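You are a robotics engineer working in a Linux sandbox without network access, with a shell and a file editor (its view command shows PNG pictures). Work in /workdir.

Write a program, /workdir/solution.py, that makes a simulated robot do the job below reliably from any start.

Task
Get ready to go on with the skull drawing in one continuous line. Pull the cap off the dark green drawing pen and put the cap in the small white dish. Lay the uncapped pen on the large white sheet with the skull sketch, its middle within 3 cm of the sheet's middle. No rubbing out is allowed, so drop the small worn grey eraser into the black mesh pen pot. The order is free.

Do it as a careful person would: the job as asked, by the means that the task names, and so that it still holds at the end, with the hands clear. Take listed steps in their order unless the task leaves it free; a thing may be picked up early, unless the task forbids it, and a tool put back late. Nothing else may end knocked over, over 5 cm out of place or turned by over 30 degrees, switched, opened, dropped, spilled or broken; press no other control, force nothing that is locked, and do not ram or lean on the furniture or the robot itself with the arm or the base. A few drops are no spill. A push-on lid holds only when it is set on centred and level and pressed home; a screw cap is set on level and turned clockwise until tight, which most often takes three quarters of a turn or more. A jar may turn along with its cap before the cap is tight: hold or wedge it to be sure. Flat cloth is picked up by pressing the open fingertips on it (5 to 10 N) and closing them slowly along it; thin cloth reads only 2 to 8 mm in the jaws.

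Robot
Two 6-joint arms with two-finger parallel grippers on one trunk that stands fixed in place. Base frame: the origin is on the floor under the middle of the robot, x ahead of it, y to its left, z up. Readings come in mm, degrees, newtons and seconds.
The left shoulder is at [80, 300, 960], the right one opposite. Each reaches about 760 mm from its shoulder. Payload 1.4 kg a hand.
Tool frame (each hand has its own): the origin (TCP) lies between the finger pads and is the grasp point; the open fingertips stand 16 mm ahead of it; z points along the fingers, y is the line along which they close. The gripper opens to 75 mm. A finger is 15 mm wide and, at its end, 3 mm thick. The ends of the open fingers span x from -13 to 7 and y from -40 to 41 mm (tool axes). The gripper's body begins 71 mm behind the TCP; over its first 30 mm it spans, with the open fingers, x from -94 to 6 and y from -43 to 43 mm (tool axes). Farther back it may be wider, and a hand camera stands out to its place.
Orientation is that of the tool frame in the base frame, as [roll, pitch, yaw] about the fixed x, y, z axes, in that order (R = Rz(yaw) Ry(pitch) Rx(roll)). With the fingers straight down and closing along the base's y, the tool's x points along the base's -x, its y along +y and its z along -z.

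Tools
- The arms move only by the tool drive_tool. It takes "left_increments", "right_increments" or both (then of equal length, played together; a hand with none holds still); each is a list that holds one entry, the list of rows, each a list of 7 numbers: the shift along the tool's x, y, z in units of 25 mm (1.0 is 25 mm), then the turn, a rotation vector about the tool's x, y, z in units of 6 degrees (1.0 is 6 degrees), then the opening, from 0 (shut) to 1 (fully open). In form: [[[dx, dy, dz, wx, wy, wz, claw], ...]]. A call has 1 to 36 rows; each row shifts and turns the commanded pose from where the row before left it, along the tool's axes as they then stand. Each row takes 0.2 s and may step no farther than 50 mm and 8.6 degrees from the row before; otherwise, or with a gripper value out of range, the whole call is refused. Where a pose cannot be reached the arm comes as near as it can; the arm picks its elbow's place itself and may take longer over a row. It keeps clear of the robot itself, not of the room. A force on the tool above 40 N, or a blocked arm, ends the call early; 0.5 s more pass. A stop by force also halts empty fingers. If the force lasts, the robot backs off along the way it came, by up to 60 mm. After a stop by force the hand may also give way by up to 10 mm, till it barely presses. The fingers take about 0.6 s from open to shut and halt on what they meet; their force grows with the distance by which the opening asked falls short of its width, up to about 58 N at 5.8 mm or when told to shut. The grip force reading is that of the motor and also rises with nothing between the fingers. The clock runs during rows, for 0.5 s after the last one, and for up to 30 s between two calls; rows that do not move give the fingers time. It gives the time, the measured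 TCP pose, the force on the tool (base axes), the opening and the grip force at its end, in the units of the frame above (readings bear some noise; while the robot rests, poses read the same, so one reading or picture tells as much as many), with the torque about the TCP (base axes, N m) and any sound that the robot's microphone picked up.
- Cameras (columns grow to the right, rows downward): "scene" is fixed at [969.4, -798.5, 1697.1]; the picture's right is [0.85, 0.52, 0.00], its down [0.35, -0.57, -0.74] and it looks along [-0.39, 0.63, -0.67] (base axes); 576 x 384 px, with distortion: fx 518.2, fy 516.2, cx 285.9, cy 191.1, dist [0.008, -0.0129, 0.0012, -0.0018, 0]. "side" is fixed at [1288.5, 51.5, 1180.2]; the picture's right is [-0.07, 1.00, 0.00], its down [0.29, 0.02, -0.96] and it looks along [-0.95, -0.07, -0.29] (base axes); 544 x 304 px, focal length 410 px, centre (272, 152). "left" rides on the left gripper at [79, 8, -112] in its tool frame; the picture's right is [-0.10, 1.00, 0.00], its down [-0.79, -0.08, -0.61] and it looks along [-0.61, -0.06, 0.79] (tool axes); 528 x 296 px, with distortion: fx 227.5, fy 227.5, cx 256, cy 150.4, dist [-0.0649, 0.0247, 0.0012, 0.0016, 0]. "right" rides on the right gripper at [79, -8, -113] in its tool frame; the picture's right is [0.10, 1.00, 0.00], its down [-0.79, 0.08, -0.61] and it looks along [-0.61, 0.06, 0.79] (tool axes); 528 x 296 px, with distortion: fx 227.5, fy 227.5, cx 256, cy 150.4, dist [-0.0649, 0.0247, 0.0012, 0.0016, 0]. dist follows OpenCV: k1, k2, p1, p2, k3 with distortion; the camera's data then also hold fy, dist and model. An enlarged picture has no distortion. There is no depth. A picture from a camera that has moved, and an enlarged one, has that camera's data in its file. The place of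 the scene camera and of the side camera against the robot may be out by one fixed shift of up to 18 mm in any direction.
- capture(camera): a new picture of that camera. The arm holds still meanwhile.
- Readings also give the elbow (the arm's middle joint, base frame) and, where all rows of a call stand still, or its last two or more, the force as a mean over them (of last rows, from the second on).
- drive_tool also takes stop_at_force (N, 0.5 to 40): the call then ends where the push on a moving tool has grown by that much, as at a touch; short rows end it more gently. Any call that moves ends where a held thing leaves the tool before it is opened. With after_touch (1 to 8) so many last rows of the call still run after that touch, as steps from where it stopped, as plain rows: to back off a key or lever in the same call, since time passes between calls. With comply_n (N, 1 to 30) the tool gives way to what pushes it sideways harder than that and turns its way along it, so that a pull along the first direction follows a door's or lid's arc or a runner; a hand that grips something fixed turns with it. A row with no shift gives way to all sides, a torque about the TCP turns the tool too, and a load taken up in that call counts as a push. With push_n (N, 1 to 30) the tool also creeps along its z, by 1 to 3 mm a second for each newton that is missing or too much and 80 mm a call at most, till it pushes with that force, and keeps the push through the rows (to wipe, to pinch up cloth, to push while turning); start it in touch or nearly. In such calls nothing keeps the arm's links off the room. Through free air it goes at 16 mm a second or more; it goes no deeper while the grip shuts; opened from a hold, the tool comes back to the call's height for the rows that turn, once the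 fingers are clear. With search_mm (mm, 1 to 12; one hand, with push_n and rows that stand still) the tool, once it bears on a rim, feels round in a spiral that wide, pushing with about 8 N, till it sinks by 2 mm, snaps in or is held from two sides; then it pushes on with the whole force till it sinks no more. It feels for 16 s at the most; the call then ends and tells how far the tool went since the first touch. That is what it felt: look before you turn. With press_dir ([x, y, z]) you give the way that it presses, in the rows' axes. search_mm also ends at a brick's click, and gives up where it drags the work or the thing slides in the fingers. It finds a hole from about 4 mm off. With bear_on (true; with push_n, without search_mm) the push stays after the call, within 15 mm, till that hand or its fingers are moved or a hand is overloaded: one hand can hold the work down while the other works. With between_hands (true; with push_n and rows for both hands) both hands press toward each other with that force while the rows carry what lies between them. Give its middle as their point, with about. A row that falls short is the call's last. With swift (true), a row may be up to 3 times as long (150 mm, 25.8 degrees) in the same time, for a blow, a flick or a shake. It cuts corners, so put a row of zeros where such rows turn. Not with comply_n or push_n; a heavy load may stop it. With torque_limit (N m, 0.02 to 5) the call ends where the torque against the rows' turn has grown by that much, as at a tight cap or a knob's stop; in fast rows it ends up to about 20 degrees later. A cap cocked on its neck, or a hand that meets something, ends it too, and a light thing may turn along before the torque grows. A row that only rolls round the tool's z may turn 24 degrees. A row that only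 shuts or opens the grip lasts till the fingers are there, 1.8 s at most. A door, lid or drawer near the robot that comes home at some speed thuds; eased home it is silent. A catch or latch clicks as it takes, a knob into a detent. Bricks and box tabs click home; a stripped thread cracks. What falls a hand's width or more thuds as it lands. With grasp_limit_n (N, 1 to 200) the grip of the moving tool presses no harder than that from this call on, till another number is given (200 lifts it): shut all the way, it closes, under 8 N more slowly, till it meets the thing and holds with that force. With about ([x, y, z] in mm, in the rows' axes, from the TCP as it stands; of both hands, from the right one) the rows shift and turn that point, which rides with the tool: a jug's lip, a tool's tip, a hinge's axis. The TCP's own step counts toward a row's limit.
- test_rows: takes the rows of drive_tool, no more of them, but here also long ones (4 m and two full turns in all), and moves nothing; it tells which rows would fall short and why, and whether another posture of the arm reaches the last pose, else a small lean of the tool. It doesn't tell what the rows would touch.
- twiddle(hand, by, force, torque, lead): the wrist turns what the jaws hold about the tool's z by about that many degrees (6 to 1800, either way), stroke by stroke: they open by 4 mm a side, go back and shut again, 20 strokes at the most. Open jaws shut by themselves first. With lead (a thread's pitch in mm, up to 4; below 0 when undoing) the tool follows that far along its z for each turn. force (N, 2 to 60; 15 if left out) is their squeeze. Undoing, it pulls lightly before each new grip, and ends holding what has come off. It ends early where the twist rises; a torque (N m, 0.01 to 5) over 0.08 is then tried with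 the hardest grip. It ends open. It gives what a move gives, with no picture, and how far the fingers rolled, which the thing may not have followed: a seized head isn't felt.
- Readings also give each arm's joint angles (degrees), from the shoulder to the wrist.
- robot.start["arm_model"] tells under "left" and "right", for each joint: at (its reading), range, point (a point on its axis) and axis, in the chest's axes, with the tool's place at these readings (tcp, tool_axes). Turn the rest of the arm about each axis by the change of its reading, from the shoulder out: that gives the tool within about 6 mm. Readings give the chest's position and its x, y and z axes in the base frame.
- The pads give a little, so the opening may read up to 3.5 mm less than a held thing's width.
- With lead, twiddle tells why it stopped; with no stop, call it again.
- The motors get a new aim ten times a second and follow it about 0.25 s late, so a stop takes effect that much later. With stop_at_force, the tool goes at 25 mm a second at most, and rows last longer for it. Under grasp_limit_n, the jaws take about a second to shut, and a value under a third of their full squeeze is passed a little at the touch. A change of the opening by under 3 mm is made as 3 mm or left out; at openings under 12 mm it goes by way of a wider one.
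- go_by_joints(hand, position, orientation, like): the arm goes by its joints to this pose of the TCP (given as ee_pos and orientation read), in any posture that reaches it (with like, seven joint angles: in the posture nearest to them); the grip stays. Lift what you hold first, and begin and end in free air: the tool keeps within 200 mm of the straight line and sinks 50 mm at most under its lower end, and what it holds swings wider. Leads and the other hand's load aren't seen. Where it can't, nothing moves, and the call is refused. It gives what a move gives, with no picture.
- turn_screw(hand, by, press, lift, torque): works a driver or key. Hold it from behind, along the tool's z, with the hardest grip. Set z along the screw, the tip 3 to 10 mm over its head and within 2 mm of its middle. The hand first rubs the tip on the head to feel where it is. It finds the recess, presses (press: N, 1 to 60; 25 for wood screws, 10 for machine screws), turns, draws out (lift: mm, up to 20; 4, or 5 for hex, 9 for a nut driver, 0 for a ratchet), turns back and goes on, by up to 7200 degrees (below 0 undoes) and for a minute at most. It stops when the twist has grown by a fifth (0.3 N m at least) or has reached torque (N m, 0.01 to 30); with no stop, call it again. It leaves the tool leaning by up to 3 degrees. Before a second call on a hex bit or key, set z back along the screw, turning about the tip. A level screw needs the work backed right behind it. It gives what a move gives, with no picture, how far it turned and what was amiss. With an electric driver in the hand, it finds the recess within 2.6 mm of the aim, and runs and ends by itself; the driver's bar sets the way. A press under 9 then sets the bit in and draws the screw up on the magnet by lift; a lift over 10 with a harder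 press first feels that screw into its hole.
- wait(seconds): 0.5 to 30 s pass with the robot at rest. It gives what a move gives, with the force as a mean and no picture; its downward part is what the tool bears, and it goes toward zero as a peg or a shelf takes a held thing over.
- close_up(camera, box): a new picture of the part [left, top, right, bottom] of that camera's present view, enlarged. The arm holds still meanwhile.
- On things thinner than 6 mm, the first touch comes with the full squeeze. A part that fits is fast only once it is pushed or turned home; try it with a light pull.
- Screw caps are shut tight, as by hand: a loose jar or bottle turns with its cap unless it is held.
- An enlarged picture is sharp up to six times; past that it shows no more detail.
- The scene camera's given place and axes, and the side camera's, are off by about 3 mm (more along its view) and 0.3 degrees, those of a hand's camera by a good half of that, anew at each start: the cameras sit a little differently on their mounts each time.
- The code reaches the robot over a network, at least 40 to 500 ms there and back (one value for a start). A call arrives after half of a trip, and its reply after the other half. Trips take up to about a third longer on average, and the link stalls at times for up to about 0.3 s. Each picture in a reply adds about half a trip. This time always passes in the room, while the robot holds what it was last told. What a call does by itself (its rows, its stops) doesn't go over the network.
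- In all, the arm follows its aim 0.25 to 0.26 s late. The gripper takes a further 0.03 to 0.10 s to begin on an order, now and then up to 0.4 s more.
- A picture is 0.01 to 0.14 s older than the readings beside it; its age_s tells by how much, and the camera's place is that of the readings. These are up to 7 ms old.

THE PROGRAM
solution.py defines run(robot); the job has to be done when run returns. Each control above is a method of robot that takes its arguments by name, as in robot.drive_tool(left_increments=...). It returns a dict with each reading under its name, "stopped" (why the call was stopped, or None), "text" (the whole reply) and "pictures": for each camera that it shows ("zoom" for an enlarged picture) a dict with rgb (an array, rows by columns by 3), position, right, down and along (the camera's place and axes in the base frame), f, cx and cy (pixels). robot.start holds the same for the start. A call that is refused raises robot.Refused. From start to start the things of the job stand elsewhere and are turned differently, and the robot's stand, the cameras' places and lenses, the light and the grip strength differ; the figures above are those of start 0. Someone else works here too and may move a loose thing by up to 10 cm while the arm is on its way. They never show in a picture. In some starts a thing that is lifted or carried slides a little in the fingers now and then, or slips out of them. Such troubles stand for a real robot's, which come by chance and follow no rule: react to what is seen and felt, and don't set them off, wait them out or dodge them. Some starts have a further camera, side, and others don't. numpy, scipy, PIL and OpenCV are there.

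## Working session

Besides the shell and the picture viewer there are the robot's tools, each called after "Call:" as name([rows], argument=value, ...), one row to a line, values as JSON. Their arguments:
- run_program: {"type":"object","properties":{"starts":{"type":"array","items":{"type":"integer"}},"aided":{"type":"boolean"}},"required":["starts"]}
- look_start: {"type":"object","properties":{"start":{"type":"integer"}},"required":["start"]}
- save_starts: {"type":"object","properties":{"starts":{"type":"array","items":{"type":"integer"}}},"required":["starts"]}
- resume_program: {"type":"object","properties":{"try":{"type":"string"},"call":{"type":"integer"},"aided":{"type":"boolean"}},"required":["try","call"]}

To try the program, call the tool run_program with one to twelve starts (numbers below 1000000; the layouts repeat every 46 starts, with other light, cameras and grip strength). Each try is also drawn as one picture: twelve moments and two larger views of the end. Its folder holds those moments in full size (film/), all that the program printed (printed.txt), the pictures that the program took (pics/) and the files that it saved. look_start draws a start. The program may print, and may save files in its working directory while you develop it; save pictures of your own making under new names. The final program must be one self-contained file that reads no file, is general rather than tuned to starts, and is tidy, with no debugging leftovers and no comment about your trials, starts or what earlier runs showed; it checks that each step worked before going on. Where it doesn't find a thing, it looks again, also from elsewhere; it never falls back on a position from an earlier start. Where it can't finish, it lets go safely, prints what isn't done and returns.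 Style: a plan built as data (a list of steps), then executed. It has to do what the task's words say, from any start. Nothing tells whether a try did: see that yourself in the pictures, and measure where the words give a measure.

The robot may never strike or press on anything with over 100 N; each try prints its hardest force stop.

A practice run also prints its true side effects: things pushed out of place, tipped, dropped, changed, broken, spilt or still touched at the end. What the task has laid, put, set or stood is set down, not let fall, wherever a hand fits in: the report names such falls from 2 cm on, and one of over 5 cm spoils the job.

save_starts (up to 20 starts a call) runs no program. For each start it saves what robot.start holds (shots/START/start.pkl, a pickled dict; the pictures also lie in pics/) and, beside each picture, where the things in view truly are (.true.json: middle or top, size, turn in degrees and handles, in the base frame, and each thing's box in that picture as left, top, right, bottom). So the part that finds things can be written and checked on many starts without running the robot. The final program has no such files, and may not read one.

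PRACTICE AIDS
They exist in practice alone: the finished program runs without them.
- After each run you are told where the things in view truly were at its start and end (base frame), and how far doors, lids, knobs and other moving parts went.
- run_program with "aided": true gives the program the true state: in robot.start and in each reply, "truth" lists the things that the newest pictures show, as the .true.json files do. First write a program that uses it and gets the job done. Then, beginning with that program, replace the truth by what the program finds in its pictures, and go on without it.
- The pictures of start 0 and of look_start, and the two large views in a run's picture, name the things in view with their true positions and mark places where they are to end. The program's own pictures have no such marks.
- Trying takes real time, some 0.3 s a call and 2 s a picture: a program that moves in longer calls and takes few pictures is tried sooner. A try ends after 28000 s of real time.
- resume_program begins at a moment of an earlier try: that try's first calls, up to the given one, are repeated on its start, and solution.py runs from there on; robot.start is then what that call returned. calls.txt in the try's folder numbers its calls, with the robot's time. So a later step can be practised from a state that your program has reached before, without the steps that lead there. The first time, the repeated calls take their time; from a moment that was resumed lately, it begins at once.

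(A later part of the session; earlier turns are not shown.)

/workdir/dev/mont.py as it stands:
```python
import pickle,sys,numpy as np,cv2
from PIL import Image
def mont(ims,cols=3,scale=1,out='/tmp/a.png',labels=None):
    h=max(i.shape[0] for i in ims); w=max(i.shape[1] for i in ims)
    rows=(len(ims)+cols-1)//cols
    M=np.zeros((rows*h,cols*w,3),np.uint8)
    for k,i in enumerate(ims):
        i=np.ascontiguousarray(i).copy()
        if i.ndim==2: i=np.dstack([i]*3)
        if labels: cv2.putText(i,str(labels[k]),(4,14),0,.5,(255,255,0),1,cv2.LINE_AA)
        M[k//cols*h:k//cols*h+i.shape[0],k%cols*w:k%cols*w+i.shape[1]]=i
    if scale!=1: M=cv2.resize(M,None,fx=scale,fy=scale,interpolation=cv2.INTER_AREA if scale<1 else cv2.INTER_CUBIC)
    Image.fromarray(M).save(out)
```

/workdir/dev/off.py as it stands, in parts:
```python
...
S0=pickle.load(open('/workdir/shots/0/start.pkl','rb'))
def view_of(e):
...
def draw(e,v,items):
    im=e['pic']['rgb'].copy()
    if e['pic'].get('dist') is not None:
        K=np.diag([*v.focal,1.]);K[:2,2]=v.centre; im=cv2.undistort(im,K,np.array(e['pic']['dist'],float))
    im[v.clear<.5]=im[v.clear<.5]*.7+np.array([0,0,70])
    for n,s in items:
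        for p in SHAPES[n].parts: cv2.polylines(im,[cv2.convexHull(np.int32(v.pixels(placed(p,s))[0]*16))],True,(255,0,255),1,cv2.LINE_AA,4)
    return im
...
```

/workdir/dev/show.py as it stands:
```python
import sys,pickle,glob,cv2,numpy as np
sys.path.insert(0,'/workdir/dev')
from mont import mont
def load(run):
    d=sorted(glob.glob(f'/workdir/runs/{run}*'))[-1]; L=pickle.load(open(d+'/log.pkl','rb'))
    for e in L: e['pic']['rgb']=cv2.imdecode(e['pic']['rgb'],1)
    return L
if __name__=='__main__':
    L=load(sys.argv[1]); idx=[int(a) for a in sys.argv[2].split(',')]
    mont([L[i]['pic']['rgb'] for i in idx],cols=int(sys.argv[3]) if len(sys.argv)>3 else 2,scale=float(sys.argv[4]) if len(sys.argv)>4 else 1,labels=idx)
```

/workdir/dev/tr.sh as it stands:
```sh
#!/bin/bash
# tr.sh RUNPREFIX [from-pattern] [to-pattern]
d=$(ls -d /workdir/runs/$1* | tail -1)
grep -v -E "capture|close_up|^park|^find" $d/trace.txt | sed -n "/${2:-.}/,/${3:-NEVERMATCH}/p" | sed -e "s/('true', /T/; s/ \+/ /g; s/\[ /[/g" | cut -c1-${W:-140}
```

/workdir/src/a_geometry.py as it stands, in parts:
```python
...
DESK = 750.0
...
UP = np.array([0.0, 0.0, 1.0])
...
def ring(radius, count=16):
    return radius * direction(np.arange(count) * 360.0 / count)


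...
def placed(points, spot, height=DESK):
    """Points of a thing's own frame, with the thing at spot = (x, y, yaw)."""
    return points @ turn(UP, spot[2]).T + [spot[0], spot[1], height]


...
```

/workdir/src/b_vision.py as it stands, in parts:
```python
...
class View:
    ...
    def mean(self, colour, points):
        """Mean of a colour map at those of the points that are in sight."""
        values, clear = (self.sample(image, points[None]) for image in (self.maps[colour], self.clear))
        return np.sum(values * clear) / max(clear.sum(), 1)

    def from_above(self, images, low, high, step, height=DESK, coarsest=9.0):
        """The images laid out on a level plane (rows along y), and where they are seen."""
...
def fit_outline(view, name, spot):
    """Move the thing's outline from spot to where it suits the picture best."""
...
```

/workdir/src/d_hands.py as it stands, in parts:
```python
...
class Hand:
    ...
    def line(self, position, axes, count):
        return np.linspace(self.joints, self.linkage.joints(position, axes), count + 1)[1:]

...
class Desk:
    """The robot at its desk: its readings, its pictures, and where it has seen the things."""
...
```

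Call:
run_program(starts=[8,10,11,12,13,14,15,16], aided=true)

```text
start 8: the program ran to its end; ended at 123 s after 114 calls; force stops 0; side effects: none; picture: runs/012_start8/film.png
truly, at the start (base frame, mm): drawing pen middle [411.0, 12.0, 756.0], turned 133.0 degrees; mixing dish middle [383.0, 109.0, 765.0], turned 75.0 degrees; drawing sheet middle [639.0, 209.0, 750.0], its own corners [[390.0, 250.0, 750.0], [679.0, -42.0, 758.0], [890.0, 169.0, 754.0], [593.0, 465.0, 754.0]], 100% lying open; worn eraser middle [649.0, -129.0, 754.0], turned 151.0 degrees; pen pot middle [675.0, -228.0, 799.0], turned 142.0 degrees; blank sheet middle [441.0, 527.0, 750.0], its own corners [[262.0, 500.0, 750.0], [407.0, 349.0, 753.0], [620.0, 555.0, 757.0], [475.0, 706.0, 750.0]], 100% lying open; brown wrapping paper middle [297.0, 514.0, 752.0], its own corners [[133.0, 507.0, 750.0], [330.0, 389.0, 752.0], [475.0, 516.0, 753.0], [217.0, 689.0, 756.0]], 100% lying open; buff packing paper middle [318.0, 542.0, 752.0], its own corners [[117.0, 575.0, 756.0], [341.0, 357.0, 760.0], [509.0, 515.0, 761.0], [286.0, 745.0, 756.0]], 100% lying open; pen cap middle [367.0, -27.0, 756.0], turned 133.0 degrees; white pastel pencil middle [640.0, 547.0, 754.0], turned -52.0 degrees; model skull middle [782.0, 496.0, 826.0], turned -5.0 degrees
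truly, at the end (base frame, mm): drawing pen middle [641.0, 205.0, 756.0], turned -118.0 degrees; mixing dish middle [383.0, 109.0, 765.0], turned 75.0 degrees; drawing sheet middle [639.0, 215.0, 750.0], its own corners [[391.0, 256.0, 750.0], [678.0, -37.0, 758.0], [890.0, 173.0, 754.0], [595.0, 471.0, 754.0]], 100% lying open; worn eraser middle [667.0, -242.0, 758.0], turned 97.0 degrees; pen pot middle [675.0, -228.0, 799.0], turned 142.0 degrees; brown wrapping paper middle [297.0, 514.0, 752.0], its own corners [[133.0, 507.0, 750.0], [330.0, 389.0, 752.0], [475.0, 516.0, 753.0], [217.0, 689.0, 756.0]], 100% lying open; buff packing paper middle [318.0, 542.0, 752.0], its own corners [[117.0, 575.0, 756.0], [341.0, 357.0, 760.0], [509.0, 515.0, 761.0], [286.0, 745.0, 756.0]], 100% lying open; blank sheet middle [441.0, 527.0, 750.0], its own corners [[262.0, 500.0, 750.0], [407.0, 349.0, 753.0], [620.0, 555.0, 757.0], [475.0, 706.0, 750.0]], 100% lying open; pen cap middle [385.0, 114.0, 763.0], turned 180.0 degrees; turntable plate middle [594.0, 764.0, 788.0], turned to -0.0 degrees (shut 0.0, open 360.0)
truly, parts that move: turntable plate turns from 0 (shut) to 360 (open) degrees: -0 at the start, -0 to -0 on the way, -0 at the end
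The job is done.
calls 114 pics 50 cpu 10

start 10: the program ran to its end; ended at 158 s after 120 calls; force stops 0; side effects: none; picture: runs/012_start10/film.png
truly, at the start (base frame, mm): drawing pen middle [447.0, 48.0, 756.0], turned 133.0 degrees; mixing dish middle [313.0, 197.0, 765.0], turned 63.0 degrees; drawing sheet middle [674.0, 245.0, 750.0], its own corners [[425.0, 285.0, 750.0], [714.0, -7.0, 758.0], [925.0, 204.0, 754.0], [628.0, 501.0, 754.0]], 100% lying open; worn eraser middle [563.0, 43.0, 754.0], turned 177.0 degrees; pen pot middle [610.0, -167.0, 799.0], turned -122.0 degrees; brown wrapping paper middle [333.0, 550.0, 752.0], its own corners [[169.0, 543.0, 750.0], [365.0, 424.0, 752.0], [510.0, 551.0, 753.0], [252.0, 724.0, 756.0]], 100% lying open; blank sheet middle [477.0, 563.0, 750.0], its own corners [[297.0, 535.0, 750.0], [443.0, 384.0, 753.0], [656.0, 591.0, 757.0], [510.0, 741.0, 750.0]], 100% lying open; buff packing paper middle [354.0, 578.0, 752.0], its own corners [[152.0, 611.0, 756.0], [377.0, 392.0, 760.0], [545.0, 550.0, 761.0], [321.0, 780.0, 756.0]], 100% lying open; pen cap middle [402.0, 9.0, 756.0], turned 133.0 degrees; white pastel pencil middle [675.0, 582.0, 754.0], turned -52.0 degrees
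truly, at the end (base frame, mm): drawing pen middle [666.0, 237.0, 756.0], turned -113.0 degrees; mixing dish middle [313.0, 197.0, 765.0], turned 63.0 degrees; drawing sheet middle [673.0, 251.0, 750.0], its own corners [[424.0, 292.0, 750.0], [713.0, -1.0, 758.0], [924.0, 209.0, 754.0], [628.0, 507.0, 754.0]], 100% lying open; worn eraser middle [590.0, -178.0, 758.0], turned 147.0 degrees; pen pot middle [610.0, -167.0, 799.0], turned -121.0 degrees; brown wrapping paper middle [333.0, 550.0, 752.0], its own corners [[169.0, 543.0, 750.0], [365.0, 424.0, 752.0], [510.0, 551.0, 753.0], [252.0, 724.0, 756.0]], 100% lying open; buff packing paper middle [354.0, 578.0, 752.0], its own corners [[152.0, 611.0, 756.0], [377.0, 392.0, 760.0], [545.0, 550.0, 761.0], [321.0, 780.0, 756.0]], 100% lying open; blank sheet middle [477.0, 563.0, 750.0], its own corners [[297.0, 535.0, 750.0], [443.0, 384.0, 753.0], [656.0, 591.0, 757.0], [510.0, 741.0, 750.0]], 100% lying open; pen cap middle [316.0, 202.0, 763.0], turned -169.0 degrees
The job is done.
calls 120 pics 50 cpu 10

start 11: the program ran to its end; ended at 154 s after 139 calls; force stops 0; side effects: none; picture: runs/012_start11/film.png
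truly, at the start (base frame, mm): drawing pen middle [447.0, 48.0, 756.0], turned 133.0 degrees; mixing dish middle [278.0, 162.0, 765.0], turned 134.0 degrees; drawing sheet middle [674.0, 245.0, 750.0], its own corners [[425.0, 285.0, 750.0], [714.0, -7.0, 758.0], [925.0, 204.0, 754.0], [628.0, 501.0, 754.0]], 100% lying open; worn eraser middle [585.0, -35.0, 754.0], turned -9.0 degrees; pen pot middle [609.0, -152.0, 799.0], turned -96.0 degrees; brown wrapping paper middle [333.0, 550.0, 752.0], its own corners [[169.0, 543.0, 750.0], [365.0, 424.0, 752.0], [510.0, 551.0, 753.0], [252.0, 724.0, 756.0]], 100% lying open; blank sheet middle [477.0, 563.0, 750.0], its own corners [[297.0, 535.0, 750.0], [443.0, 384.0, 753.0], [656.0, 591.0, 757.0], [510.0, 741.0, 750.0]], 100% lying open; buff packing paper middle [354.0, 578.0, 752.0], its own corners [[152.0, 611.0, 756.0], [377.0, 392.0, 760.0], [545.0, 550.0, 761.0], [321.0, 780.0, 756.0]], 100% lying open; pen cap middle [402.0, 9.0, 756.0], turned 133.0 degrees; white pastel pencil middle [675.0, 582.0, 754.0], turned -52.0 degrees
truly, at the end (base frame, mm): drawing pen middle [661.0, 245.0, 756.0], turned -99.0 degrees; mixing dish middle [278.0, 162.0, 765.0], turned 134.0 degrees; drawing sheet middle [672.0, 250.0, 750.0], its own corners [[423.0, 292.0, 750.0], [710.0, -1.0, 758.0], [923.0, 208.0, 754.0], [627.0, 506.0, 754.0]], 100% lying open; worn eraser middle [608.0, -167.0, 764.0], turned -12.0 degrees; pen pot middle [610.0, -150.0, 799.0], turned -97.0 degrees; brown wrapping paper middle [333.0, 550.0, 752.0], its own corners [[169.0, 543.0, 750.0], [365.0, 424.0, 752.0], [510.0, 551.0, 753.0], [252.0, 724.0, 756.0]], 100% lying open; buff packing paper middle [354.0, 578.0, 752.0], its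 own corners [[152.0, 611.0, 756.0], [377.0, 392.0, 760.0], [545.0, 550.0, 761.0], [321.0, 780.0, 756.0]], 100% lying open; blank sheet middle [477.0, 563.0, 750.0], its own corners [[297.0, 535.0, 750.0], [443.0, 384.0, 753.0], [656.0, 591.0, 757.0], [510.0, 741.0, 750.0]], 100% lying open; pen cap middle [281.0, 167.0, 763.0], turned -171.0 degrees; white pastel pencil middle [675.0, 582.0, 754.0], turned -52.0 degrees
!! call 32 take the jaws read 0 mm, which is not the eraser
The job is done.
calls 139 pics 61 cpu 12

start 12: the program ran to its end; ended at 166 s after 116 calls; force stops 0; side effects: none; picture: runs/012_start12/film.png
truly, at the start (base frame, mm): drawing pen middle [447.0, 48.0, 756.0], turned 133.0 degrees; mixing dish middle [354.0, 260.0, 765.0], turned 6.0 degrees; drawing sheet middle [674.0, 245.0, 750.0], its own corners [[425.0, 285.0, 750.0], [714.0, -7.0, 758.0], [925.0, 204.0, 754.0], [628.0, 501.0, 754.0]], 100% lying open; worn eraser middle [444.0, -41.0, 754.0], turned -127.0 degrees; pen pot middle [672.0, -190.0, 799.0], turned -161.0 degrees; brown wrapping paper middle [333.0, 550.0, 752.0], its own corners [[169.0, 543.0, 750.0], [365.0, 424.0, 752.0], [510.0, 551.0, 753.0], [252.0, 724.0, 756.0]], 100% lying open; blank sheet middle [477.0, 563.0, 750.0], its own corners [[297.0, 535.0, 750.0], [443.0, 384.0, 753.0], [656.0, 591.0, 757.0], [510.0, 741.0, 750.0]], 100% lying open; buff packing paper middle [354.0, 578.0, 752.0], its own corners [[152.0, 611.0, 756.0], [377.0, 392.0, 760.0], [545.0, 550.0, 761.0], [321.0, 780.0, 756.0]], 100% lying open; pen cap middle [402.0, 9.0, 756.0], turned 133.0 degrees; white pastel pencil middle [675.0, 582.0, 754.0], turned -52.0 degrees
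truly, at the end (base frame, mm): drawing pen middle [671.0, 248.0, 756.0], turned -121.0 degrees; mixing dish middle [354.0, 260.0, 765.0], turned 6.0 degrees; drawing sheet middle [671.0, 244.0, 750.0], its own corners [[422.0, 280.0, 750.0], [716.0, -7.0, 758.0], [923.0, 207.0, 754.0], [621.0, 499.0, 754.0]], 100% lying open; worn eraser middle [693.0, -178.0, 764.0], turned 89.0 degrees; pen pot middle [673.0, -190.0, 799.0], turned -161.0 degrees; brown wrapping paper middle [333.0, 550.0, 752.0], its own corners [[169.0, 543.0, 750.0], [365.0, 424.0, 752.0], [510.0, 551.0, 753.0], [252.0, 724.0, 756.0]], 100% lying open; buff packing paper middle [354.0, 578.0, 752.0], its own corners [[152.0, 611.0, 756.0], [377.0, 392.0, 760.0], [545.0, 550.0, 761.0], [321.0, 780.0, 756.0]], 100% lying open; blank sheet middle [477.0, 563.0, 750.0], its own corners [[297.0, 535.0, 750.0], [443.0, 384.0, 753.0], [656.0, 591.0, 757.0], [510.0, 741.0, 750.0]], 100% lying open; pen cap middle [358.0, 261.0, 763.0], turned 159.0 degrees; white pastel pencil middle [675.0, 582.0, 754.0], turned -52.0 degrees
The job is done.
calls 116 pics 50 cpu 10

start 13: the program ran to its end; ended at 153 s after 118 calls; force stops 0; side effects: none; picture: runs/012_start13/film.png
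truly, at the start (base frame, mm): drawing pen middle [411.0, 12.0, 756.0], turned 133.0 degrees; mixing dish middle [278.0, 77.0, 765.0], turned 91.0 degrees; drawing sheet middle [639.0, 209.0, 750.0], its own corners [[390.0, 250.0, 750.0], [679.0, -42.0, 758.0], [890.0, 169.0, 754.0], [593.0, 465.0, 754.0]], 100% lying open; worn eraser middle [509.0, -256.0, 754.0], turned 175.0 degrees; pen pot middle [640.0, -121.0, 799.0], turned 2.0 degrees; blank sheet middle [441.0, 527.0, 750.0], its own corners [[262.0, 500.0, 750.0], [407.0, 349.0, 753.0], [620.0, 555.0, 757.0], [475.0, 706.0, 750.0]], 100% lying open; brown wrapping paper middle [297.0, 514.0, 752.0], its own corners [[133.0, 507.0, 750.0], [330.0, 389.0, 752.0], [475.0, 516.0, 753.0], [217.0, 689.0, 756.0]], 100% lying open; buff packing paper middle [318.0, 542.0, 752.0], its own corners [[117.0, 575.0, 756.0], [341.0, 357.0, 760.0], [509.0, 515.0, 761.0], [286.0, 745.0, 756.0]], 100% lying open; pen cap middle [367.0, -27.0, 756.0], turned 133.0 degrees; white pastel pencil middle [640.0, 547.0, 754.0], turned -52.0 degrees; model skull middle [782.0, 496.0, 826.0], turned -5.0 degrees
truly, at the end (base frame, mm): drawing pen middle [629.0, 213.0, 756.0], turned -129.0 degrees; mixing dish middle [278.0, 80.0, 765.0], turned 90.0 degrees; drawing sheet middle [635.0, 205.0, 750.0], its own corners [[386.0, 243.0, 750.0], [677.0, -46.0, 758.0], [887.0, 167.0, 754.0], [586.0, 461.0, 754.0]], 100% lying open; worn eraser middle [656.0, -99.0, 764.0], turned 139.0 degrees; pen pot middle [640.0, -121.0, 799.0], turned 2.0 degrees; brown wrapping paper middle [297.0, 514.0, 752.0], its own corners [[133.0, 507.0, 750.0], [330.0, 389.0, 752.0], [475.0, 516.0, 753.0], [217.0, 689.0, 756.0]], 100% lying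 open; buff packing paper middle [318.0, 542.0, 752.0], its own corners [[117.0, 575.0, 756.0], [341.0, 357.0, 760.0], [509.0, 515.0, 761.0], [286.0, 745.0, 756.0]], 100% lying open; blank sheet middle [441.0, 527.0, 750.0], its own corners [[262.0, 500.0, 750.0], [407.0, 349.0, 753.0], [620.0, 555.0, 757.0], [475.0, 706.0, 750.0]], 100% lying open; white pastel pencil middle [640.0, 547.0, 754.0], turned -52.0 degrees; turntable plate middle [594.0, 764.0, 788.0], turned to -0.0 degrees (shut 0.0, open 360.0); model turntable middle [594.0, 764.0, 765.0], turned -45.0 degrees; pen cap middle [282.0, 86.0, 763.0], turned 176.0 degrees
truly, parts that move: turntable plate turns from 0 (shut) to 360 (open) degrees: -0 at the start, -0 to -0 on the way, -0 at the end
The job is done.
calls 118 pics 51 cpu 10

start 14: the program ran to its end; ended at 235 s after 166 calls; force stops 0; side effects: none; picture: runs/012_start14/film.png
truly, at the start (base frame, mm): drawing pen middle [376.0, 48.0, 756.0], turned 133.0 degrees; mixing dish middle [262.0, 223.0, 765.0], turned -142.0 degrees; drawing sheet middle [603.0, 245.0, 750.0], its own corners [[354.0, 285.0, 750.0], [643.0, -7.0, 758.0], [854.0, 204.0, 754.0], [557.0, 501.0, 754.0]], 100% lying open; worn eraser middle [546.0, -6.0, 754.0], turned 44.0 degrees; pen pot middle [617.0, -101.0, 799.0], turned 8.0 degrees; blank sheet middle [406.0, 563.0, 750.0], its own corners [[226.0, 535.0, 750.0], [372.0, 384.0, 753.0], [585.0, 591.0, 757.0], [440.0, 741.0, 750.0]], 100% lying open; brown wrapping paper middle [262.0, 550.0, 752.0], its own corners [[98.0, 543.0, 750.0], [294.0, 424.0, 752.0], [439.0, 551.0, 753.0], [181.0, 724.0, 756.0]], 100% lying open; pen cap middle [332.0, 9.0, 756.0], turned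 133.0 degrees; buff packing paper middle [283.0, 578.0, 752.0], its own corners [[81.0, 611.0, 756.0], [306.0, 392.0, 760.0], [474.0, 550.0, 761.0], [251.0, 780.0, 756.0]], 100% lying open; white pastel pencil middle [605.0, 582.0, 754.0], turned -52.0 degrees; ink bottle cap middle [809.0, 341.0, 803.0], turned -25.0 degrees; ink bottle middle [809.0, 341.0, 778.0], turned -25.0 degrees; model skull middle [747.0, 531.0, 826.0], turned -5.0 degrees
truly, at the end (base frame, mm): drawing pen middle [596.0, 247.0, 756.0], turned -143.0 degrees; mixing dish middle [262.0, 224.0, 765.0], turned -142.0 degrees; drawing sheet middle [608.0, 248.0, 750.0], its own corners [[359.0, 289.0, 750.0], [647.0, -4.0, 758.0], [859.0, 206.0, 754.0], [563.0, 504.0, 754.0]], 100% lying open; worn eraser middle [546.0, -6.0, 754.0], turned 44.0 degrees; pen pot middle [617.0, -101.0, 799.0], turned 8.0 degrees; brown wrapping paper middle [262.0, 550.0, 752.0], its own corners [[98.0, 543.0, 750.0], [294.0, 424.0, 752.0], [439.0, 551.0, 753.0], [181.0, 724.0, 756.0]], 100% lying open; buff packing paper middle [283.0, 578.0, 752.0], its own corners [[81.0, 611.0, 756.0], [306.0, 392.0, 760.0], [474.0, 550.0, 761.0], [251.0, 780.0, 756.0]], 100% lying open; blank sheet middle [406.0, 563.0, 750.0], its own corners [[226.0, 535.0, 750.0], [372.0, 384.0, 753.0], [585.0, 591.0, 757.0], [440.0, 741.0, 750.0]], 100% lying open; pen cap middle [266.0, 228.0, 765.0], turned 90.0 degrees; white pastel pencil middle [605.0, 582.0, 754.0], turned -52.0 degrees; turntable plate middle [559.0, 799.0, 788.0], turned to -0.0 degrees (shut 0.0, open 360.0)
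truly, parts that move: turntable plate turns from 0 (shut) to 360 (open) degrees: -0 at the start, -0 to -0 on the way, -0 at the end
!! call 23 take the eraser is no longer where it was
!! call 37 take the eraser is no longer where it was
!! call 51 take the eraser is no longer where it was
!! call 65 take the eraser is no longer where it was
!! call 79 take the eraser is no longer where it was
!! call 93 take the eraser is no longer where it was
Not done: drop the eraser into the pot (it does not look done).
calls 166 pics 83 cpu 16

start 15: the program ran to its end; ended at 130 s after 114 calls; force stops 0; side effects: none; picture: runs/012_start15/film.png
truly, at the start (base frame, mm): drawing pen middle [447.0, -23.0, 756.0], turned 133.0 degrees; mixing dish middle [305.0, 225.0, 765.0], turned -116.0 degrees; drawing sheet middle [674.0, 174.0, 750.0], its own corners [[425.0, 215.0, 750.0], [714.0, -77.0, 758.0], [925.0, 133.0, 754.0], [628.0, 430.0, 754.0]], 100% lying open; worn eraser middle [601.0, -312.0, 754.0], turned 122.0 degrees; pen pot middle [554.0, -148.0, 799.0], turned 129.0 degrees; brown wrapping paper middle [333.0, 479.0, 752.0], its own corners [[169.0, 472.0, 750.0], [365.0, 353.0, 752.0], [510.0, 480.0, 753.0], [252.0, 654.0, 756.0]], 100% lying open; blank sheet middle [477.0, 492.0, 750.0], its own corners [[297.0, 464.0, 750.0], [443.0, 313.0, 753.0], [656.0, 520.0, 757.0], [510.0, 671.0, 750.0]], 100% lying open; buff packing paper middle [354.0, 507.0, 752.0], its own corners [[152.0, 540.0, 756.0], [377.0, 322.0, 760.0], [545.0, 480.0, 761.0], [321.0, 709.0, 756.0]], 100% lying open; pen cap middle [402.0, -62.0, 756.0], turned 133.0 degrees; white pastel pencil middle [675.0, 512.0, 754.0], turned -52.0 degrees
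truly, at the end (base frame, mm): drawing pen middle [664.0, 180.0, 756.0], turned -111.0 degrees; mixing dish middle [305.0, 225.0, 765.0], turned -116.0 degrees; drawing sheet middle [672.0, 171.0, 750.0], its own corners [[423.0, 207.0, 750.0], [717.0, -79.0, 758.0], [924.0, 135.0, 754.0], [622.0, 426.0, 754.0]], 100% lying open; worn eraser middle [552.0, -147.0, 758.0], turned 143.0 degrees; pen pot middle [554.0, -148.0, 799.0], turned 129.0 degrees; brown wrapping paper middle [333.0, 479.0, 752.0], its own corners [[169.0, 472.0, 750.0], [365.0, 353.0, 752.0], [510.0, 480.0, 753.0], [252.0, 654.0, 756.0]], 100% lying open; buff packing paper middle [354.0, 507.0, 752.0], its own corners [[152.0, 540.0, 756.0], [377.0, 322.0, 760.0], [545.0, 480.0, 761.0], [321.0, 709.0, 756.0]], 100% lying open; blank sheet middle [477.0, 492.0, 750.0], its own corners [[297.0, 464.0, 750.0], [443.0, 313.0, 753.0], [656.0, 520.0, 757.0], [510.0, 671.0, 750.0]], 100% lying open; pen cap middle [305.0, 227.0, 763.0], turned 178.0 degrees; white pastel pencil middle [675.0, 512.0, 754.0], turned -52.0 degrees; turntable plate middle [629.0, 728.0, 788.0], turned to -0.0 degrees (shut 0.0, open 360.0)
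truly, parts that move: turntable plate turns from 0 (shut) to 360 (open) degrees: -0 at the start, -0 to -0 on the way, -0 at the end
The job is done.
calls 114 pics 50 cpu 10

start 16: the program ran to its end; ended at 209 s after 180 calls; force stops 0; side effects: none; picture: runs/012_start16/film.png
truly, at the start (base frame, mm): drawing pen middle [411.0, 12.0, 756.0], turned 133.0 degrees; mixing dish middle [247.0, 253.0, 765.0], turned -150.0 degrees; drawing sheet middle [639.0, 209.0, 750.0], its own corners [[390.0, 250.0, 750.0], [679.0, -42.0, 758.0], [890.0, 169.0, 754.0], [593.0, 465.0, 754.0]], 100% lying open; worn eraser middle [553.0, -134.0, 754.0], turned -45.0 degrees; pen pot middle [527.0, -53.0, 799.0], turned 54.0 degrees; blank sheet middle [441.0, 527.0, 750.0], its own corners [[262.0, 500.0, 750.0], [407.0, 349.0, 753.0], [620.0, 555.0, 757.0], [475.0, 706.0, 750.0]], 100% lying open; brown wrapping paper middle [297.0, 514.0, 752.0], its own corners [[133.0, 507.0, 750.0], [330.0, 389.0, 752.0], [475.0, 516.0, 753.0], [217.0, 689.0, 756.0]], 100% lying open; buff packing paper middle [318.0, 542.0, 752.0], its own corners [[117.0, 575.0, 756.0], [341.0, 357.0, 760.0], [509.0, 515.0, 761.0], [286.0, 745.0, 756.0]], 100% lying open; pen cap middle [367.0, -27.0, 756.0], turned 133.0 degrees; white pastel pencil middle [640.0, 547.0, 754.0], turned -52.0 degrees; model skull middle [782.0, 496.0, 826.0], turned -5.0 degrees
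truly, at the end (base frame, mm): drawing pen middle [640.0, 204.0, 756.0], turned 60.0 degrees; mixing dish middle [247.0, 253.0, 765.0], turned -150.0 degrees; drawing sheet middle [638.0, 210.0, 750.0], its own corners [[389.0, 249.0, 750.0], [680.0, -42.0, 758.0], [890.0, 170.0, 754.0], [591.0, 465.0, 754.0]], 100% lying open; worn eraser middle [527.0, -49.0, 758.0], turned 0.0 degrees; pen pot middle [527.0, -53.0, 799.0], turned 54.0 degrees; brown wrapping paper middle [297.0, 514.0, 752.0], its own corners [[133.0, 507.0, 750.0], [330.0, 389.0, 752.0], [475.0, 516.0, 753.0], [217.0, 689.0, 756.0]], 100% lying open; buff packing paper middle [318.0, 542.0, 752.0], its own corners [[117.0, 575.0, 756.0], [341.0, 357.0, 760.0], [509.0, 515.0, 761.0], [286.0, 745.0, 756.0]], 100% lying open; blank sheet middle [441.0, 527.0, 750.0], its own corners [[262.0, 500.0, 750.0], [407.0, 349.0, 753.0], [620.0, 555.0, 757.0], [475.0, 706.0, 750.0]], 100% lying open; pen cap middle [254.0, 256.0, 763.0], turned 0.0 degrees; white pastel pencil middle [640.0, 547.0, 754.0], turned -52.0 degrees; turntable plate middle [594.0, 764.0, 788.0], turned to -0.0 degrees (shut 0.0, open 360.0)
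truly, parts that move: turntable plate turns from 0 (shut) to 360 (open) degrees: -0 at the start, -0 to -0 on the way, -0 at the end
!! call 22 take the eraser is no longer where it was
!! call 78 set_aside it slipped out of the fingers
The job is done.
calls 180 pics 74 cpu 16
```

```bash
cd /workdir && for s in 14 11 16; do echo "--- $s"; W=150 dev/tr.sh 012_start$s "STEP drop" "let_go" | grep -v -E "see (pot|dish|sheet|capped)" | awk '/let_go/{exit} {print}' | head -30; done
```

```text
--- 14
== STEP drop the eraser into the pot
fetch eraser
 see eraser pic 9 [549.6 -9.2 0. ] 0.82/1.00 T[546.0, -6.0, 754.0])
 see eraser pic 10 [549.1 -9.2 0. ] 0.81/1.00 T[546.0, -6.0, 754.0])
take left eraser
 14 12.9 l n1 [302.8 477.6 947.7] lean 1.0 roll 0.3 lag [1.3 0.8 2.4] F [2.1, 1.2, -0.8] w 52.1 0.1 
 15 17.5 l n19 [511.5 26.1 891.9] lean 32.4 roll 0.0 lag [1.3 -4.8 -4.9] F [3.5, -2.1, 0.6] w 52.1 0.1 
 cal l True [4.6 7.9 -2.7] s [14.3 0.8 -8.9]
 see eraser pic 11 [550.1 -3.9 0. ] 0.77/1.00 T[546.0, -6.0, 754.0])
 18 21.3 l n8 [543.2 0. 804.6] lean 31.3 roll 0.3 lag [2.3 -4.5 -3.7] F [-5.6, 5.1, 1.2] w 52.1 0.1 
 cal l True [0.6 1.8 -0.9] s [13.9 1. -9.4]
 see eraser pic 13 None T[546.0, -6.0, 754.0])
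 see eraser pic 14 [551. -4.8 0. ] 0.83/0.79 T[546.0, -6.0, 754.0])
 21 24.0 l n2 [550.4 -5.2 788.4] lean 32.7 roll 0.2 lag [-1.7 -0.4 -10.2] F [-6.2, 3.9, 2.3] w 52.1 0.1 
 cal l True [0.5 -0.1 -0.1] s [14. 0.9 -9.9]
 see eraser pic 15 None T[546.0, -6.0, 754.0])
 see eraser pic 16 None T[546.0, -6.0, 754.0])
 see eraser pic 16 None T[546.0, -6.0, 754.0])
!! call 23 take the eraser is no longer where it was
--- 11
== STEP drop the eraser into the pot
fetch eraser
 see eraser pic 9 [594.5 -42.9 0. ] 0.86/1.00 T[585.0, -35.0, 754.0])
 see eraser pic 10 [595. -43.4 0. ] 0.88/1.00 T[585.0, -35.0, 754.0])
take left eraser
 14 8.6 l n1 [307.7 480.8 949.9] lean 2.2 roll 1.8 lag [0.9 -3.2 1. ] F [3.1, 2.0, 0.7] w 52.0 0.0 
 15 13.2 l n20 [542.8 3.6 887. ] lean 43.6 roll 0.2 lag [2.8 -5.2 -1. ] F [-8.8, 5.2, -0.5] w 52.0 0.0 
 cal l True [9.5 21.5 -1.6] s [15.2 4.9 -10.3]
 see eraser pic 11 [593.4 -33.1 0. ] 0.76/1.00 T[585.0, -35.0, 754.0])
 18 16.2 l n9 [587.7 -29.6 806.3] lean 44.0 roll -0.1 lag [1.3 -3.6 -2.3] F [-8.2, 5.0, 1.2] w 52.0 0.0 
 cal l True [0.7 0.3 -1.4] s [14.3 5.3 -11.7]
 see eraser pic 13 None T[527.0, -18.0, 754.0])
 see eraser pic 14 [535. -14.9 0. ] 0.83/0.76 T[527.0, -18.0, 754.0])
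 21 18.3 l n4 [500.9 14.8 883.5] lean 32.0 roll -0.1 lag [-2.2 0.7 3.5] F [9.0, -5.7, 0.6] w 52.0 0.0 
 cal l True [-0.2 -1.2 0.6] s [14.2 5.6 -12.2]
 see eraser pic 15 [535.4 -14.8 0. ] 0.75/1.00 T[527.0, -18.0, 754.0])
 24 21.1 l n8 [526.9 -8.6 812.7] lean 31.8 roll -0.2 lag [2.5 -2.1 -1.7] F [-9.3, 6.5, 1.3] w 52.0 0.1 
 cal l True [0.3 0.8 0.4] s [14.2 5.7 -12.2]
 see eraser pic 17 [535.4 -15.8 0. ] 0.75/1.00 T[527.0, -18.0, 754.0])
 26 22.8 l n3 [532.2 -11.1 785.4] lean 32.0 roll 0.1 lag [1. -3. -5.2] F [-9.0, 5.7, 2.0] w 52.0 0.2 
 cal l True [0.1 0.2 -0.2] s [13.9 5.8 -12.4]
 see eraser pic 18 None T[527.0, -18.0, 754.0])
 see eraser pic 19 [535.3 -15.6 0. ] 0.85/0.91 T[527.0, -18.0, 754.0])
 29 24.4 l n2 [535. -15.5 770.4] lean 32.9 roll 0.2 lag [-3.5 0.7 -10.5] F [2.4, 0.0, 0.9] w 52.0 0.1 
 30 25.1 l n1 [534.8 -15.2 767.5] lean 32.8 roll 0.1 lag [-3.4 0.5 -12.6] F [-0.5, 1.3, 3.7] w 52.0 0.0 
 31 25.9 l n1 [535. -15. 767.2] lean 32.8 roll 0.1 lag [-3.6 0.3 -17.3] F [0.4, 0.5, 5.3] w 52.0 0.0 
 32 28.9 l n1 [538.4 -19.9 767.2] lean 34.4 roll 0.2 lag [-7.1 5.2 -17.2] F [0.8, -1.0, 3.1] w 0.0 38.6 {'grasp_limit_n': 25} 
!! call 32 take the jaws read 0 mm, which is not the eraser
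--- 16
== STEP drop the eraser into the pot
fetch eraser
 see eraser pic 9 [562.6 -144.8 0. ] 0.83/1.00 T[553.0, -134.0, 754.0])
 see eraser pic 10 [562.6 -144.8 0. ] 0.84/1.00 T[553.0, -134.0, 754.0])
take right eraser
 14 9.1 r n1 [299.2 -490.1 949.5] lean 2.5 roll -1.2 lag [-0. 1.6 2.2] F [1.4, 0.2, -1.1] w 52.0 0.0 
 15 13.7 r n19 [549.9 -212.3 889.4] lean 43.9 roll 0.1 lag [1.2 3.6 -3.5] F [1.1, 0.1, 1.5] w 52.0 0.3 
 cal r True [-2.4 0.2 -5.3] s [17. -4. -9.3]
 see eraser pic 11 [565.5 -142.7 0. ] 0.85/1.00 T[553.0, -134.0, 754.0])
 18 16.9 r n9 [568. -145.3 810.9] lean 44.7 roll -0.8 lag [-3.6 -1.1 -8.5] F [-3.9, -0.1, 2.1] w 52.0 0.1 
 cal r True [0.4 2.3 -0.6] s [17.7 -3.3 -10.2]
 see eraser pic 13 [568.2 -142.9 0. ] 0.83/1.00 T[553.0, -134.0, 754.0])
 20 18.8 r n3 [560.7 -150. 767.7] lean 43.2 roll 1.2 lag [0.8 -1.2 4.8] F [9.1, 0.5, -2.7] w 52.0 0.0 
 cal r True [0.3 1.4 -0.3] s [17.3 -2.8 -11.4]
 see eraser pic 14 None T[553.0, -134.0, 754.0])
 see eraser pic 15 None T[553.0, -134.0, 754.0])
 see eraser pic 15 None T[553.0, -134.0, 754.0])
!! call 22 take the eraser is no longer where it was
```

```bash
cd /workdir && cat > /tmp/t.py <<'E'
exec(open('/workdir/dev/off.py').read())
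ims=[]
for r,i in (('012_start14',13),('012_start14',15),('012_start11',18),('012_start16',14)):
    e=load(r)[i]; v=view_of(e); s=fit_outline(v,'eraser',e['spots']['eraser']); 
    print(r,i,s.spot,s.match,s.seen,v.mean("bright", placed(ring(5) + 8 * UP, s.spot)),v.mean("wood", placed(ring(30), s.spot)))
    ims+=[draw(e,v,[('eraser',e['spots']['eraser'])]),np.uint8(np.dstack([v.maps['bright'],v.maps['pale'],v.maps['wood']*.6])*255)]
mont(ims,cols=4,scale=0.9)
E
OMP_NUM_THREADS=1 timeout 200 python3 /tmp/t.py; W=150 dev/tr.sh 012_start11 "let_go" | grep -E "see eraser| [lr] n" | sed -n 1,16p
```

```text
012_start14 13 [551.15  -4.99   0.  ] 0.55916053 1.0 1.0 0.3125
012_start14 15 [553.14  -5.84   0.  ] 0.46400198 1.0 1.0 0.3125
012_start11 18 [534.87 -15.31   0.  ] 0.67190784 1.0 1.0 0.3125
012_start16 14 [ 580.79 -122.95    0.  ] 0.0013205982 0.9537712895377128 0.0 0.89404297
 33 29.8 l n2 [538.4 -19.8 768. ] lean 34.4 roll 0.2 lag [-6.7 4.8 -2.8] F [2.6, -1.4, 0.4] w 0.0 38.5 
 34 31.9 l n4 [539.8 -17.3 767.9] lean 34.3 roll 0.7 lag [-8.1 2.3 -2.6] F [4.2, -1.6, -0.4] w 12.9 0.0 
 35 33.4 l n4 [536.3 -16.1 804.1] lean 33.3 roll 0.5 lag [3.5 -1.2 10.8] F [5.4, -3.0, -2.7] w 12.9 0.0 
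 36 38.5 l n22 [302.2 477.6 948.5] lean 0.6 roll -0.4 lag [-2.2 2.4 1.4] F [4.1, 3.1, -0.4] w 12.9 0.0 
 see eraser pic 20 [526.9 -8.3 0. ] 0.81/1.00 T[519.0, -12.0, 754.0])
 see eraser pic 21 [527.3 -8.8 0. ] 0.80/1.00 T[519.0, -12.0, 754.0])
 39 39.9 l n1 [302. 478. 948.7] lean 0.5 roll -0.3 lag [-2. 2. 1.2] F [2.4, 0.9, 1.3] w 52.0 0.1 
 40 44.3 l n19 [485.5 16.7 886.5] lean 32.1 roll -0.1 lag [0.8 -1.9 0.4] F [1.1, -0.2, 0.0] w 52.0 0.1 
 see eraser pic 22 [526.3 -8.2 0. ] 0.76/1.00 T[519.0, -12.0, 754.0])
 43 47.3 l n8 [519.3 -8.5 811.2] lean 31.9 roll 0.1 lag [2.5 1.3 -4.2] F [1.9, -0.9, 0.5] w 52.0 0.0 
 see eraser pic 24 [527.3 -9.2 0. ] 0.75/1.00 T[519.0, -12.0, 754.0])
 45 48.9 l n3 [525.1 -9.7 786.4] lean 32.6 roll 0.0 lag [-0.6 4.9 -8.6] F [0.6, -0.2, 1.6] w 52.0 0.0 
 see eraser pic 25 [527. -9.1 0. ] 0.71/1.00 T[519.0, -12.0, 754.0])
 47 50.2 l n1 [522.1 -6.1 779.5] lean 32.2 roll 0.0 lag [-1. 4.9 -6.9] F [-6.4, 3.4, 2.3] w 52.0 0.0 
 48 51.2 l n2 [522.5 -4.6 767.1] lean 31.8 roll -0.1 lag [-1.7 3.5 -9.1] F [-3.3, 1.0, 3.4] w 52.0 0.0 
 49 52.0 l n1 [522.6 -4.5 766.9] lean 31.8 roll -0.1 lag [-1.9 3.5 -13.8] F [-3.5, 1.8, 4.0] w 52.0 0.0 
```

View /tmp/a.png

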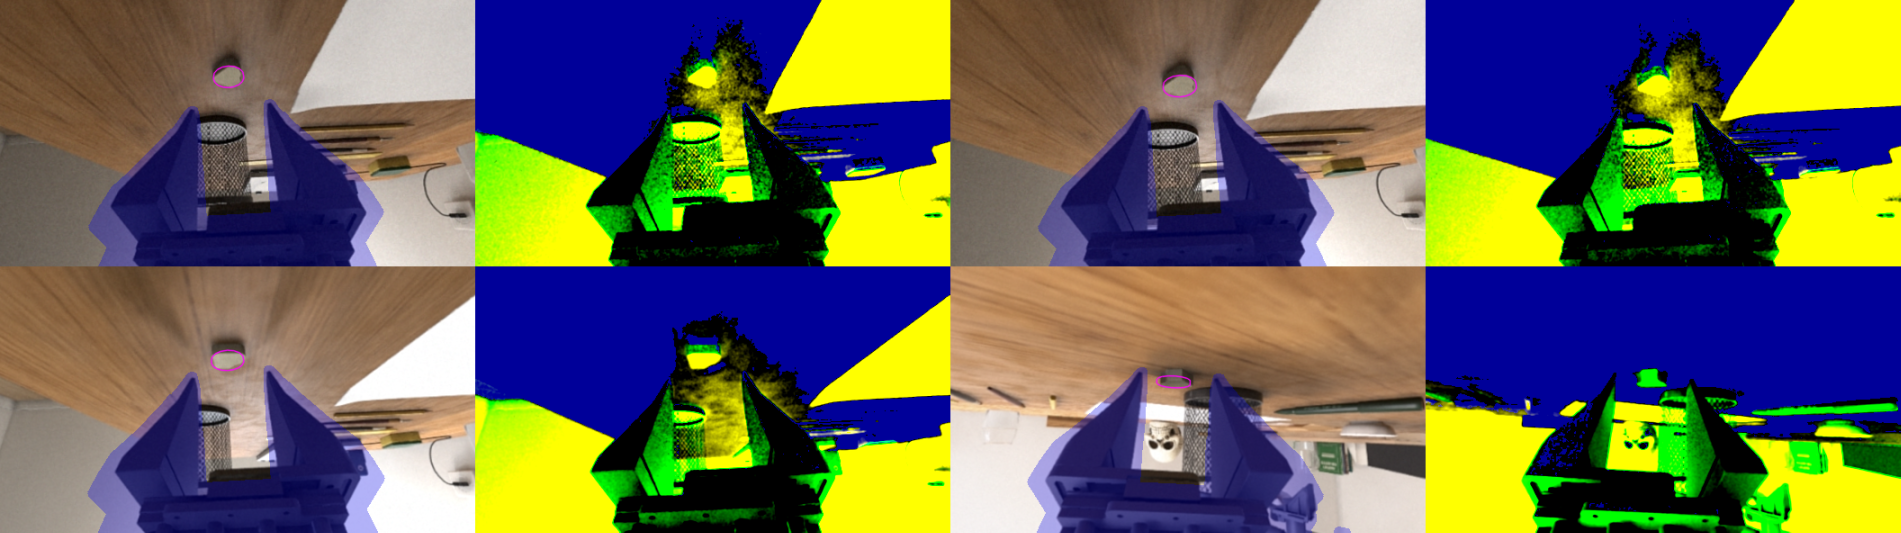

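```bash
cd /workdir && cat > /tmp/t.py <<'E'
exec(open('/workdir/dev/off.py').read())
L=load('012_start11'); ims=[]
for i in (10,15,17,18,21,22,24,25):
    e=L[i]; v=view_of(e); sp=e['spots']['eraser']; 
    rgb=e['pic']['rgb']
    if e['pic'].get('dist') is not None:
        K=np.diag([*v.focal,1.]);K[:2,2]=v.centre; rgb=cv2.undistort(rgb,K,np.array(e['pic']['dist'],float))
    (im,),_=v.from_above([rgb],sp[:2]-35,sp[:2]+35,0.2,DESK+8.5); im=im.copy()
    if e['cam']!='scene':
        d=Desk(types.SimpleNamespace(start={**S0,**e['read']})); d.calibration.state=e['state']; h=d.hands[e['cam']=='right']; p,R=h.pose
        y=R[:2,1]; cv2.line(im,tuple(np.int32(175-y*130).tolist()),tuple(np.int32(175+y*130).tolist()),(255,0,0),1)
        f=np.cross(R[:,1],UP)[:2]; f*=np.sign(f@R[:2,2]); cv2.arrowedLine(im,(175,175),tuple(np.int32(175+f*100).tolist()),(0,0,255),1)
    ims.append(im)
mont(ims,cols=4,scale=1,labels=[10,15,17,18,21,22,24,25])
E
OMP_NUM_THREADS=1 timeout 200 python3 /tmp/t.py; W=150 dev/tr.sh 012_start11 "let_go" | grep -E "see eraser| [lr] n" | sed -n 17,19p; for s in 8 10 12 13 15 16; do grep -m2 "'grasp_limit_n': 25" runs/012_start$s/trace.txt | sed -e 's/ \+/ /g' | cut -c1-130; done;  for s in 1 3 4 5 6 7 9; do grep -m2 "'grasp_limit_n': 25" runs/011_start$s/trace.txt | sed -e 's/ \+/ /g' | cut -c1-130; done
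```

```text
 50 54.6 l n1 [526.3 -5.7 766.9] lean 32.5 roll -0.1 lag [-5.7 4.6 -13.7] F [-4.5, 3.5, 3.0] w 20.7 25.8 {'grasp_limit_n': 25} 
 51 56.0 l n4 [524.6 -3.9 798. ] lean 31.4 roll -0.0 lag [1.8 -1.8 10.9] F [-1.6, 0.4, -2.5] w 20.7 26.1 
 52 60.6 l n20 [608.4 -140.2 907.1] lean 72.3 roll -0.1 lag [-1.8 -1.1 -9.9] F [-4.0, 2.5, 2.8] w 20.7 25.4 
 25 23.3 r n1 [ 662.1 -128. 766.2] lean 44.6 roll 0.2 lag [ -4.3 -3.4 -12.8] F [-7.9, -2.3, 4.6] w 19.8 23.4 {'grasp_limit_n': 25}
 25 28.5 r n1 [564. 42.7 767.1] lean 45.0 roll -0.0 lag [ -5. -3.8 -16.3] F [-2.9, -0.6, 3.3] w 19.1 24.5 {'grasp_limit_n': 25} 
 24 30.9 r n1 [433.4 -42.9 766.9] lean 8.1 roll 0.1 lag [ -4.4 -0. -13.9] F [-3.4, -2.3, 4.6] w 19.6 21.7 {'grasp_limit_n': 25} 
 24 29.1 r n1 [ 505.9 -255.3 769.7] lean 7.9 roll 0.1 lag [ -3.4 -0.4 -17.5] F [-1.8, -0.8, 6.7] w 19.5 24.1 {'grasp_limit_n': 25}
 25 23.3 r n1 [ 594.4 -310.3 766.2] lean 26.7 roll -0.2 lag [ -6.3 1.6 -14.3] F [-1.9, 0.7, 3.4] w 20.2 25.9 {'grasp_limit_n': 25}
 44 48.6 r n1 [ 561.9 -207. 767.5] lean 20.2 roll 0.3 lag [ -4.7 -4.1 -13.1] F [2.1, -0.3, 7.1] w 19.5 22.2 {'grasp_limit_n': 25} 
 30 34.5 r n1 [595.9 -66. 766.2] lean 44.9 roll 0.9 lag [ -2.1 -3.1 -10.5] F [-7.9, -4.0, 4.1] w 21.6 25.1 {'grasp_limit_n': 25} 
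 24 20.3 r n1 [ 550.9 -214.9 768.4] lean 14.4 roll 0.2 lag [ -4.2 0.3 -13.8] F [2.8, -0.2, 5.1] w 21.6 22.2 {'grasp_limit_n': 25} 
 24 29.4 r n1 [ 470.1 -224.7 767.7] lean 8.2 roll -0.1 lag [ -4.2 -0.5 -15. ] F [-3.5, -0.7, 6.5] w 21.4 22.9 {'grasp_limit_n': 25
 24 28.4 r n1 [481. -41.1 767. ] lean 20.1 roll -0.1 lag [ -2.9 -2.5 -14.6] F [0.4, 1.2, 4.6] w 22.8 24.2 {'grasp_limit_n': 25} 
 24 32.4 r n1 [ 358.5 -130. 767.5] lean 8.0 roll -0.1 lag [ -3.5 -2.4 -12.5] F [-4.6, -0.9, 9.3] w 20.5 22.0 {'grasp_limit_n': 25}
 24 21.0 r n1 [ 530.4 -230.9 767.2] lean 7.8 roll -0.2 lag [ -2.9 -1.4 -14.5] F [-0.8, -0.2, 5.8] w 19.2 26.0 {'grasp_limit_n': 25
 25 30.8 r n1 [488.9 -10.7 767.8] lean 26.1 roll -0.0 lag [ -4.4 -3. -15.6] F [-8.3, -5.4, 4.9] w 19.1 25.7 {'grasp_limit_n': 25} 
```

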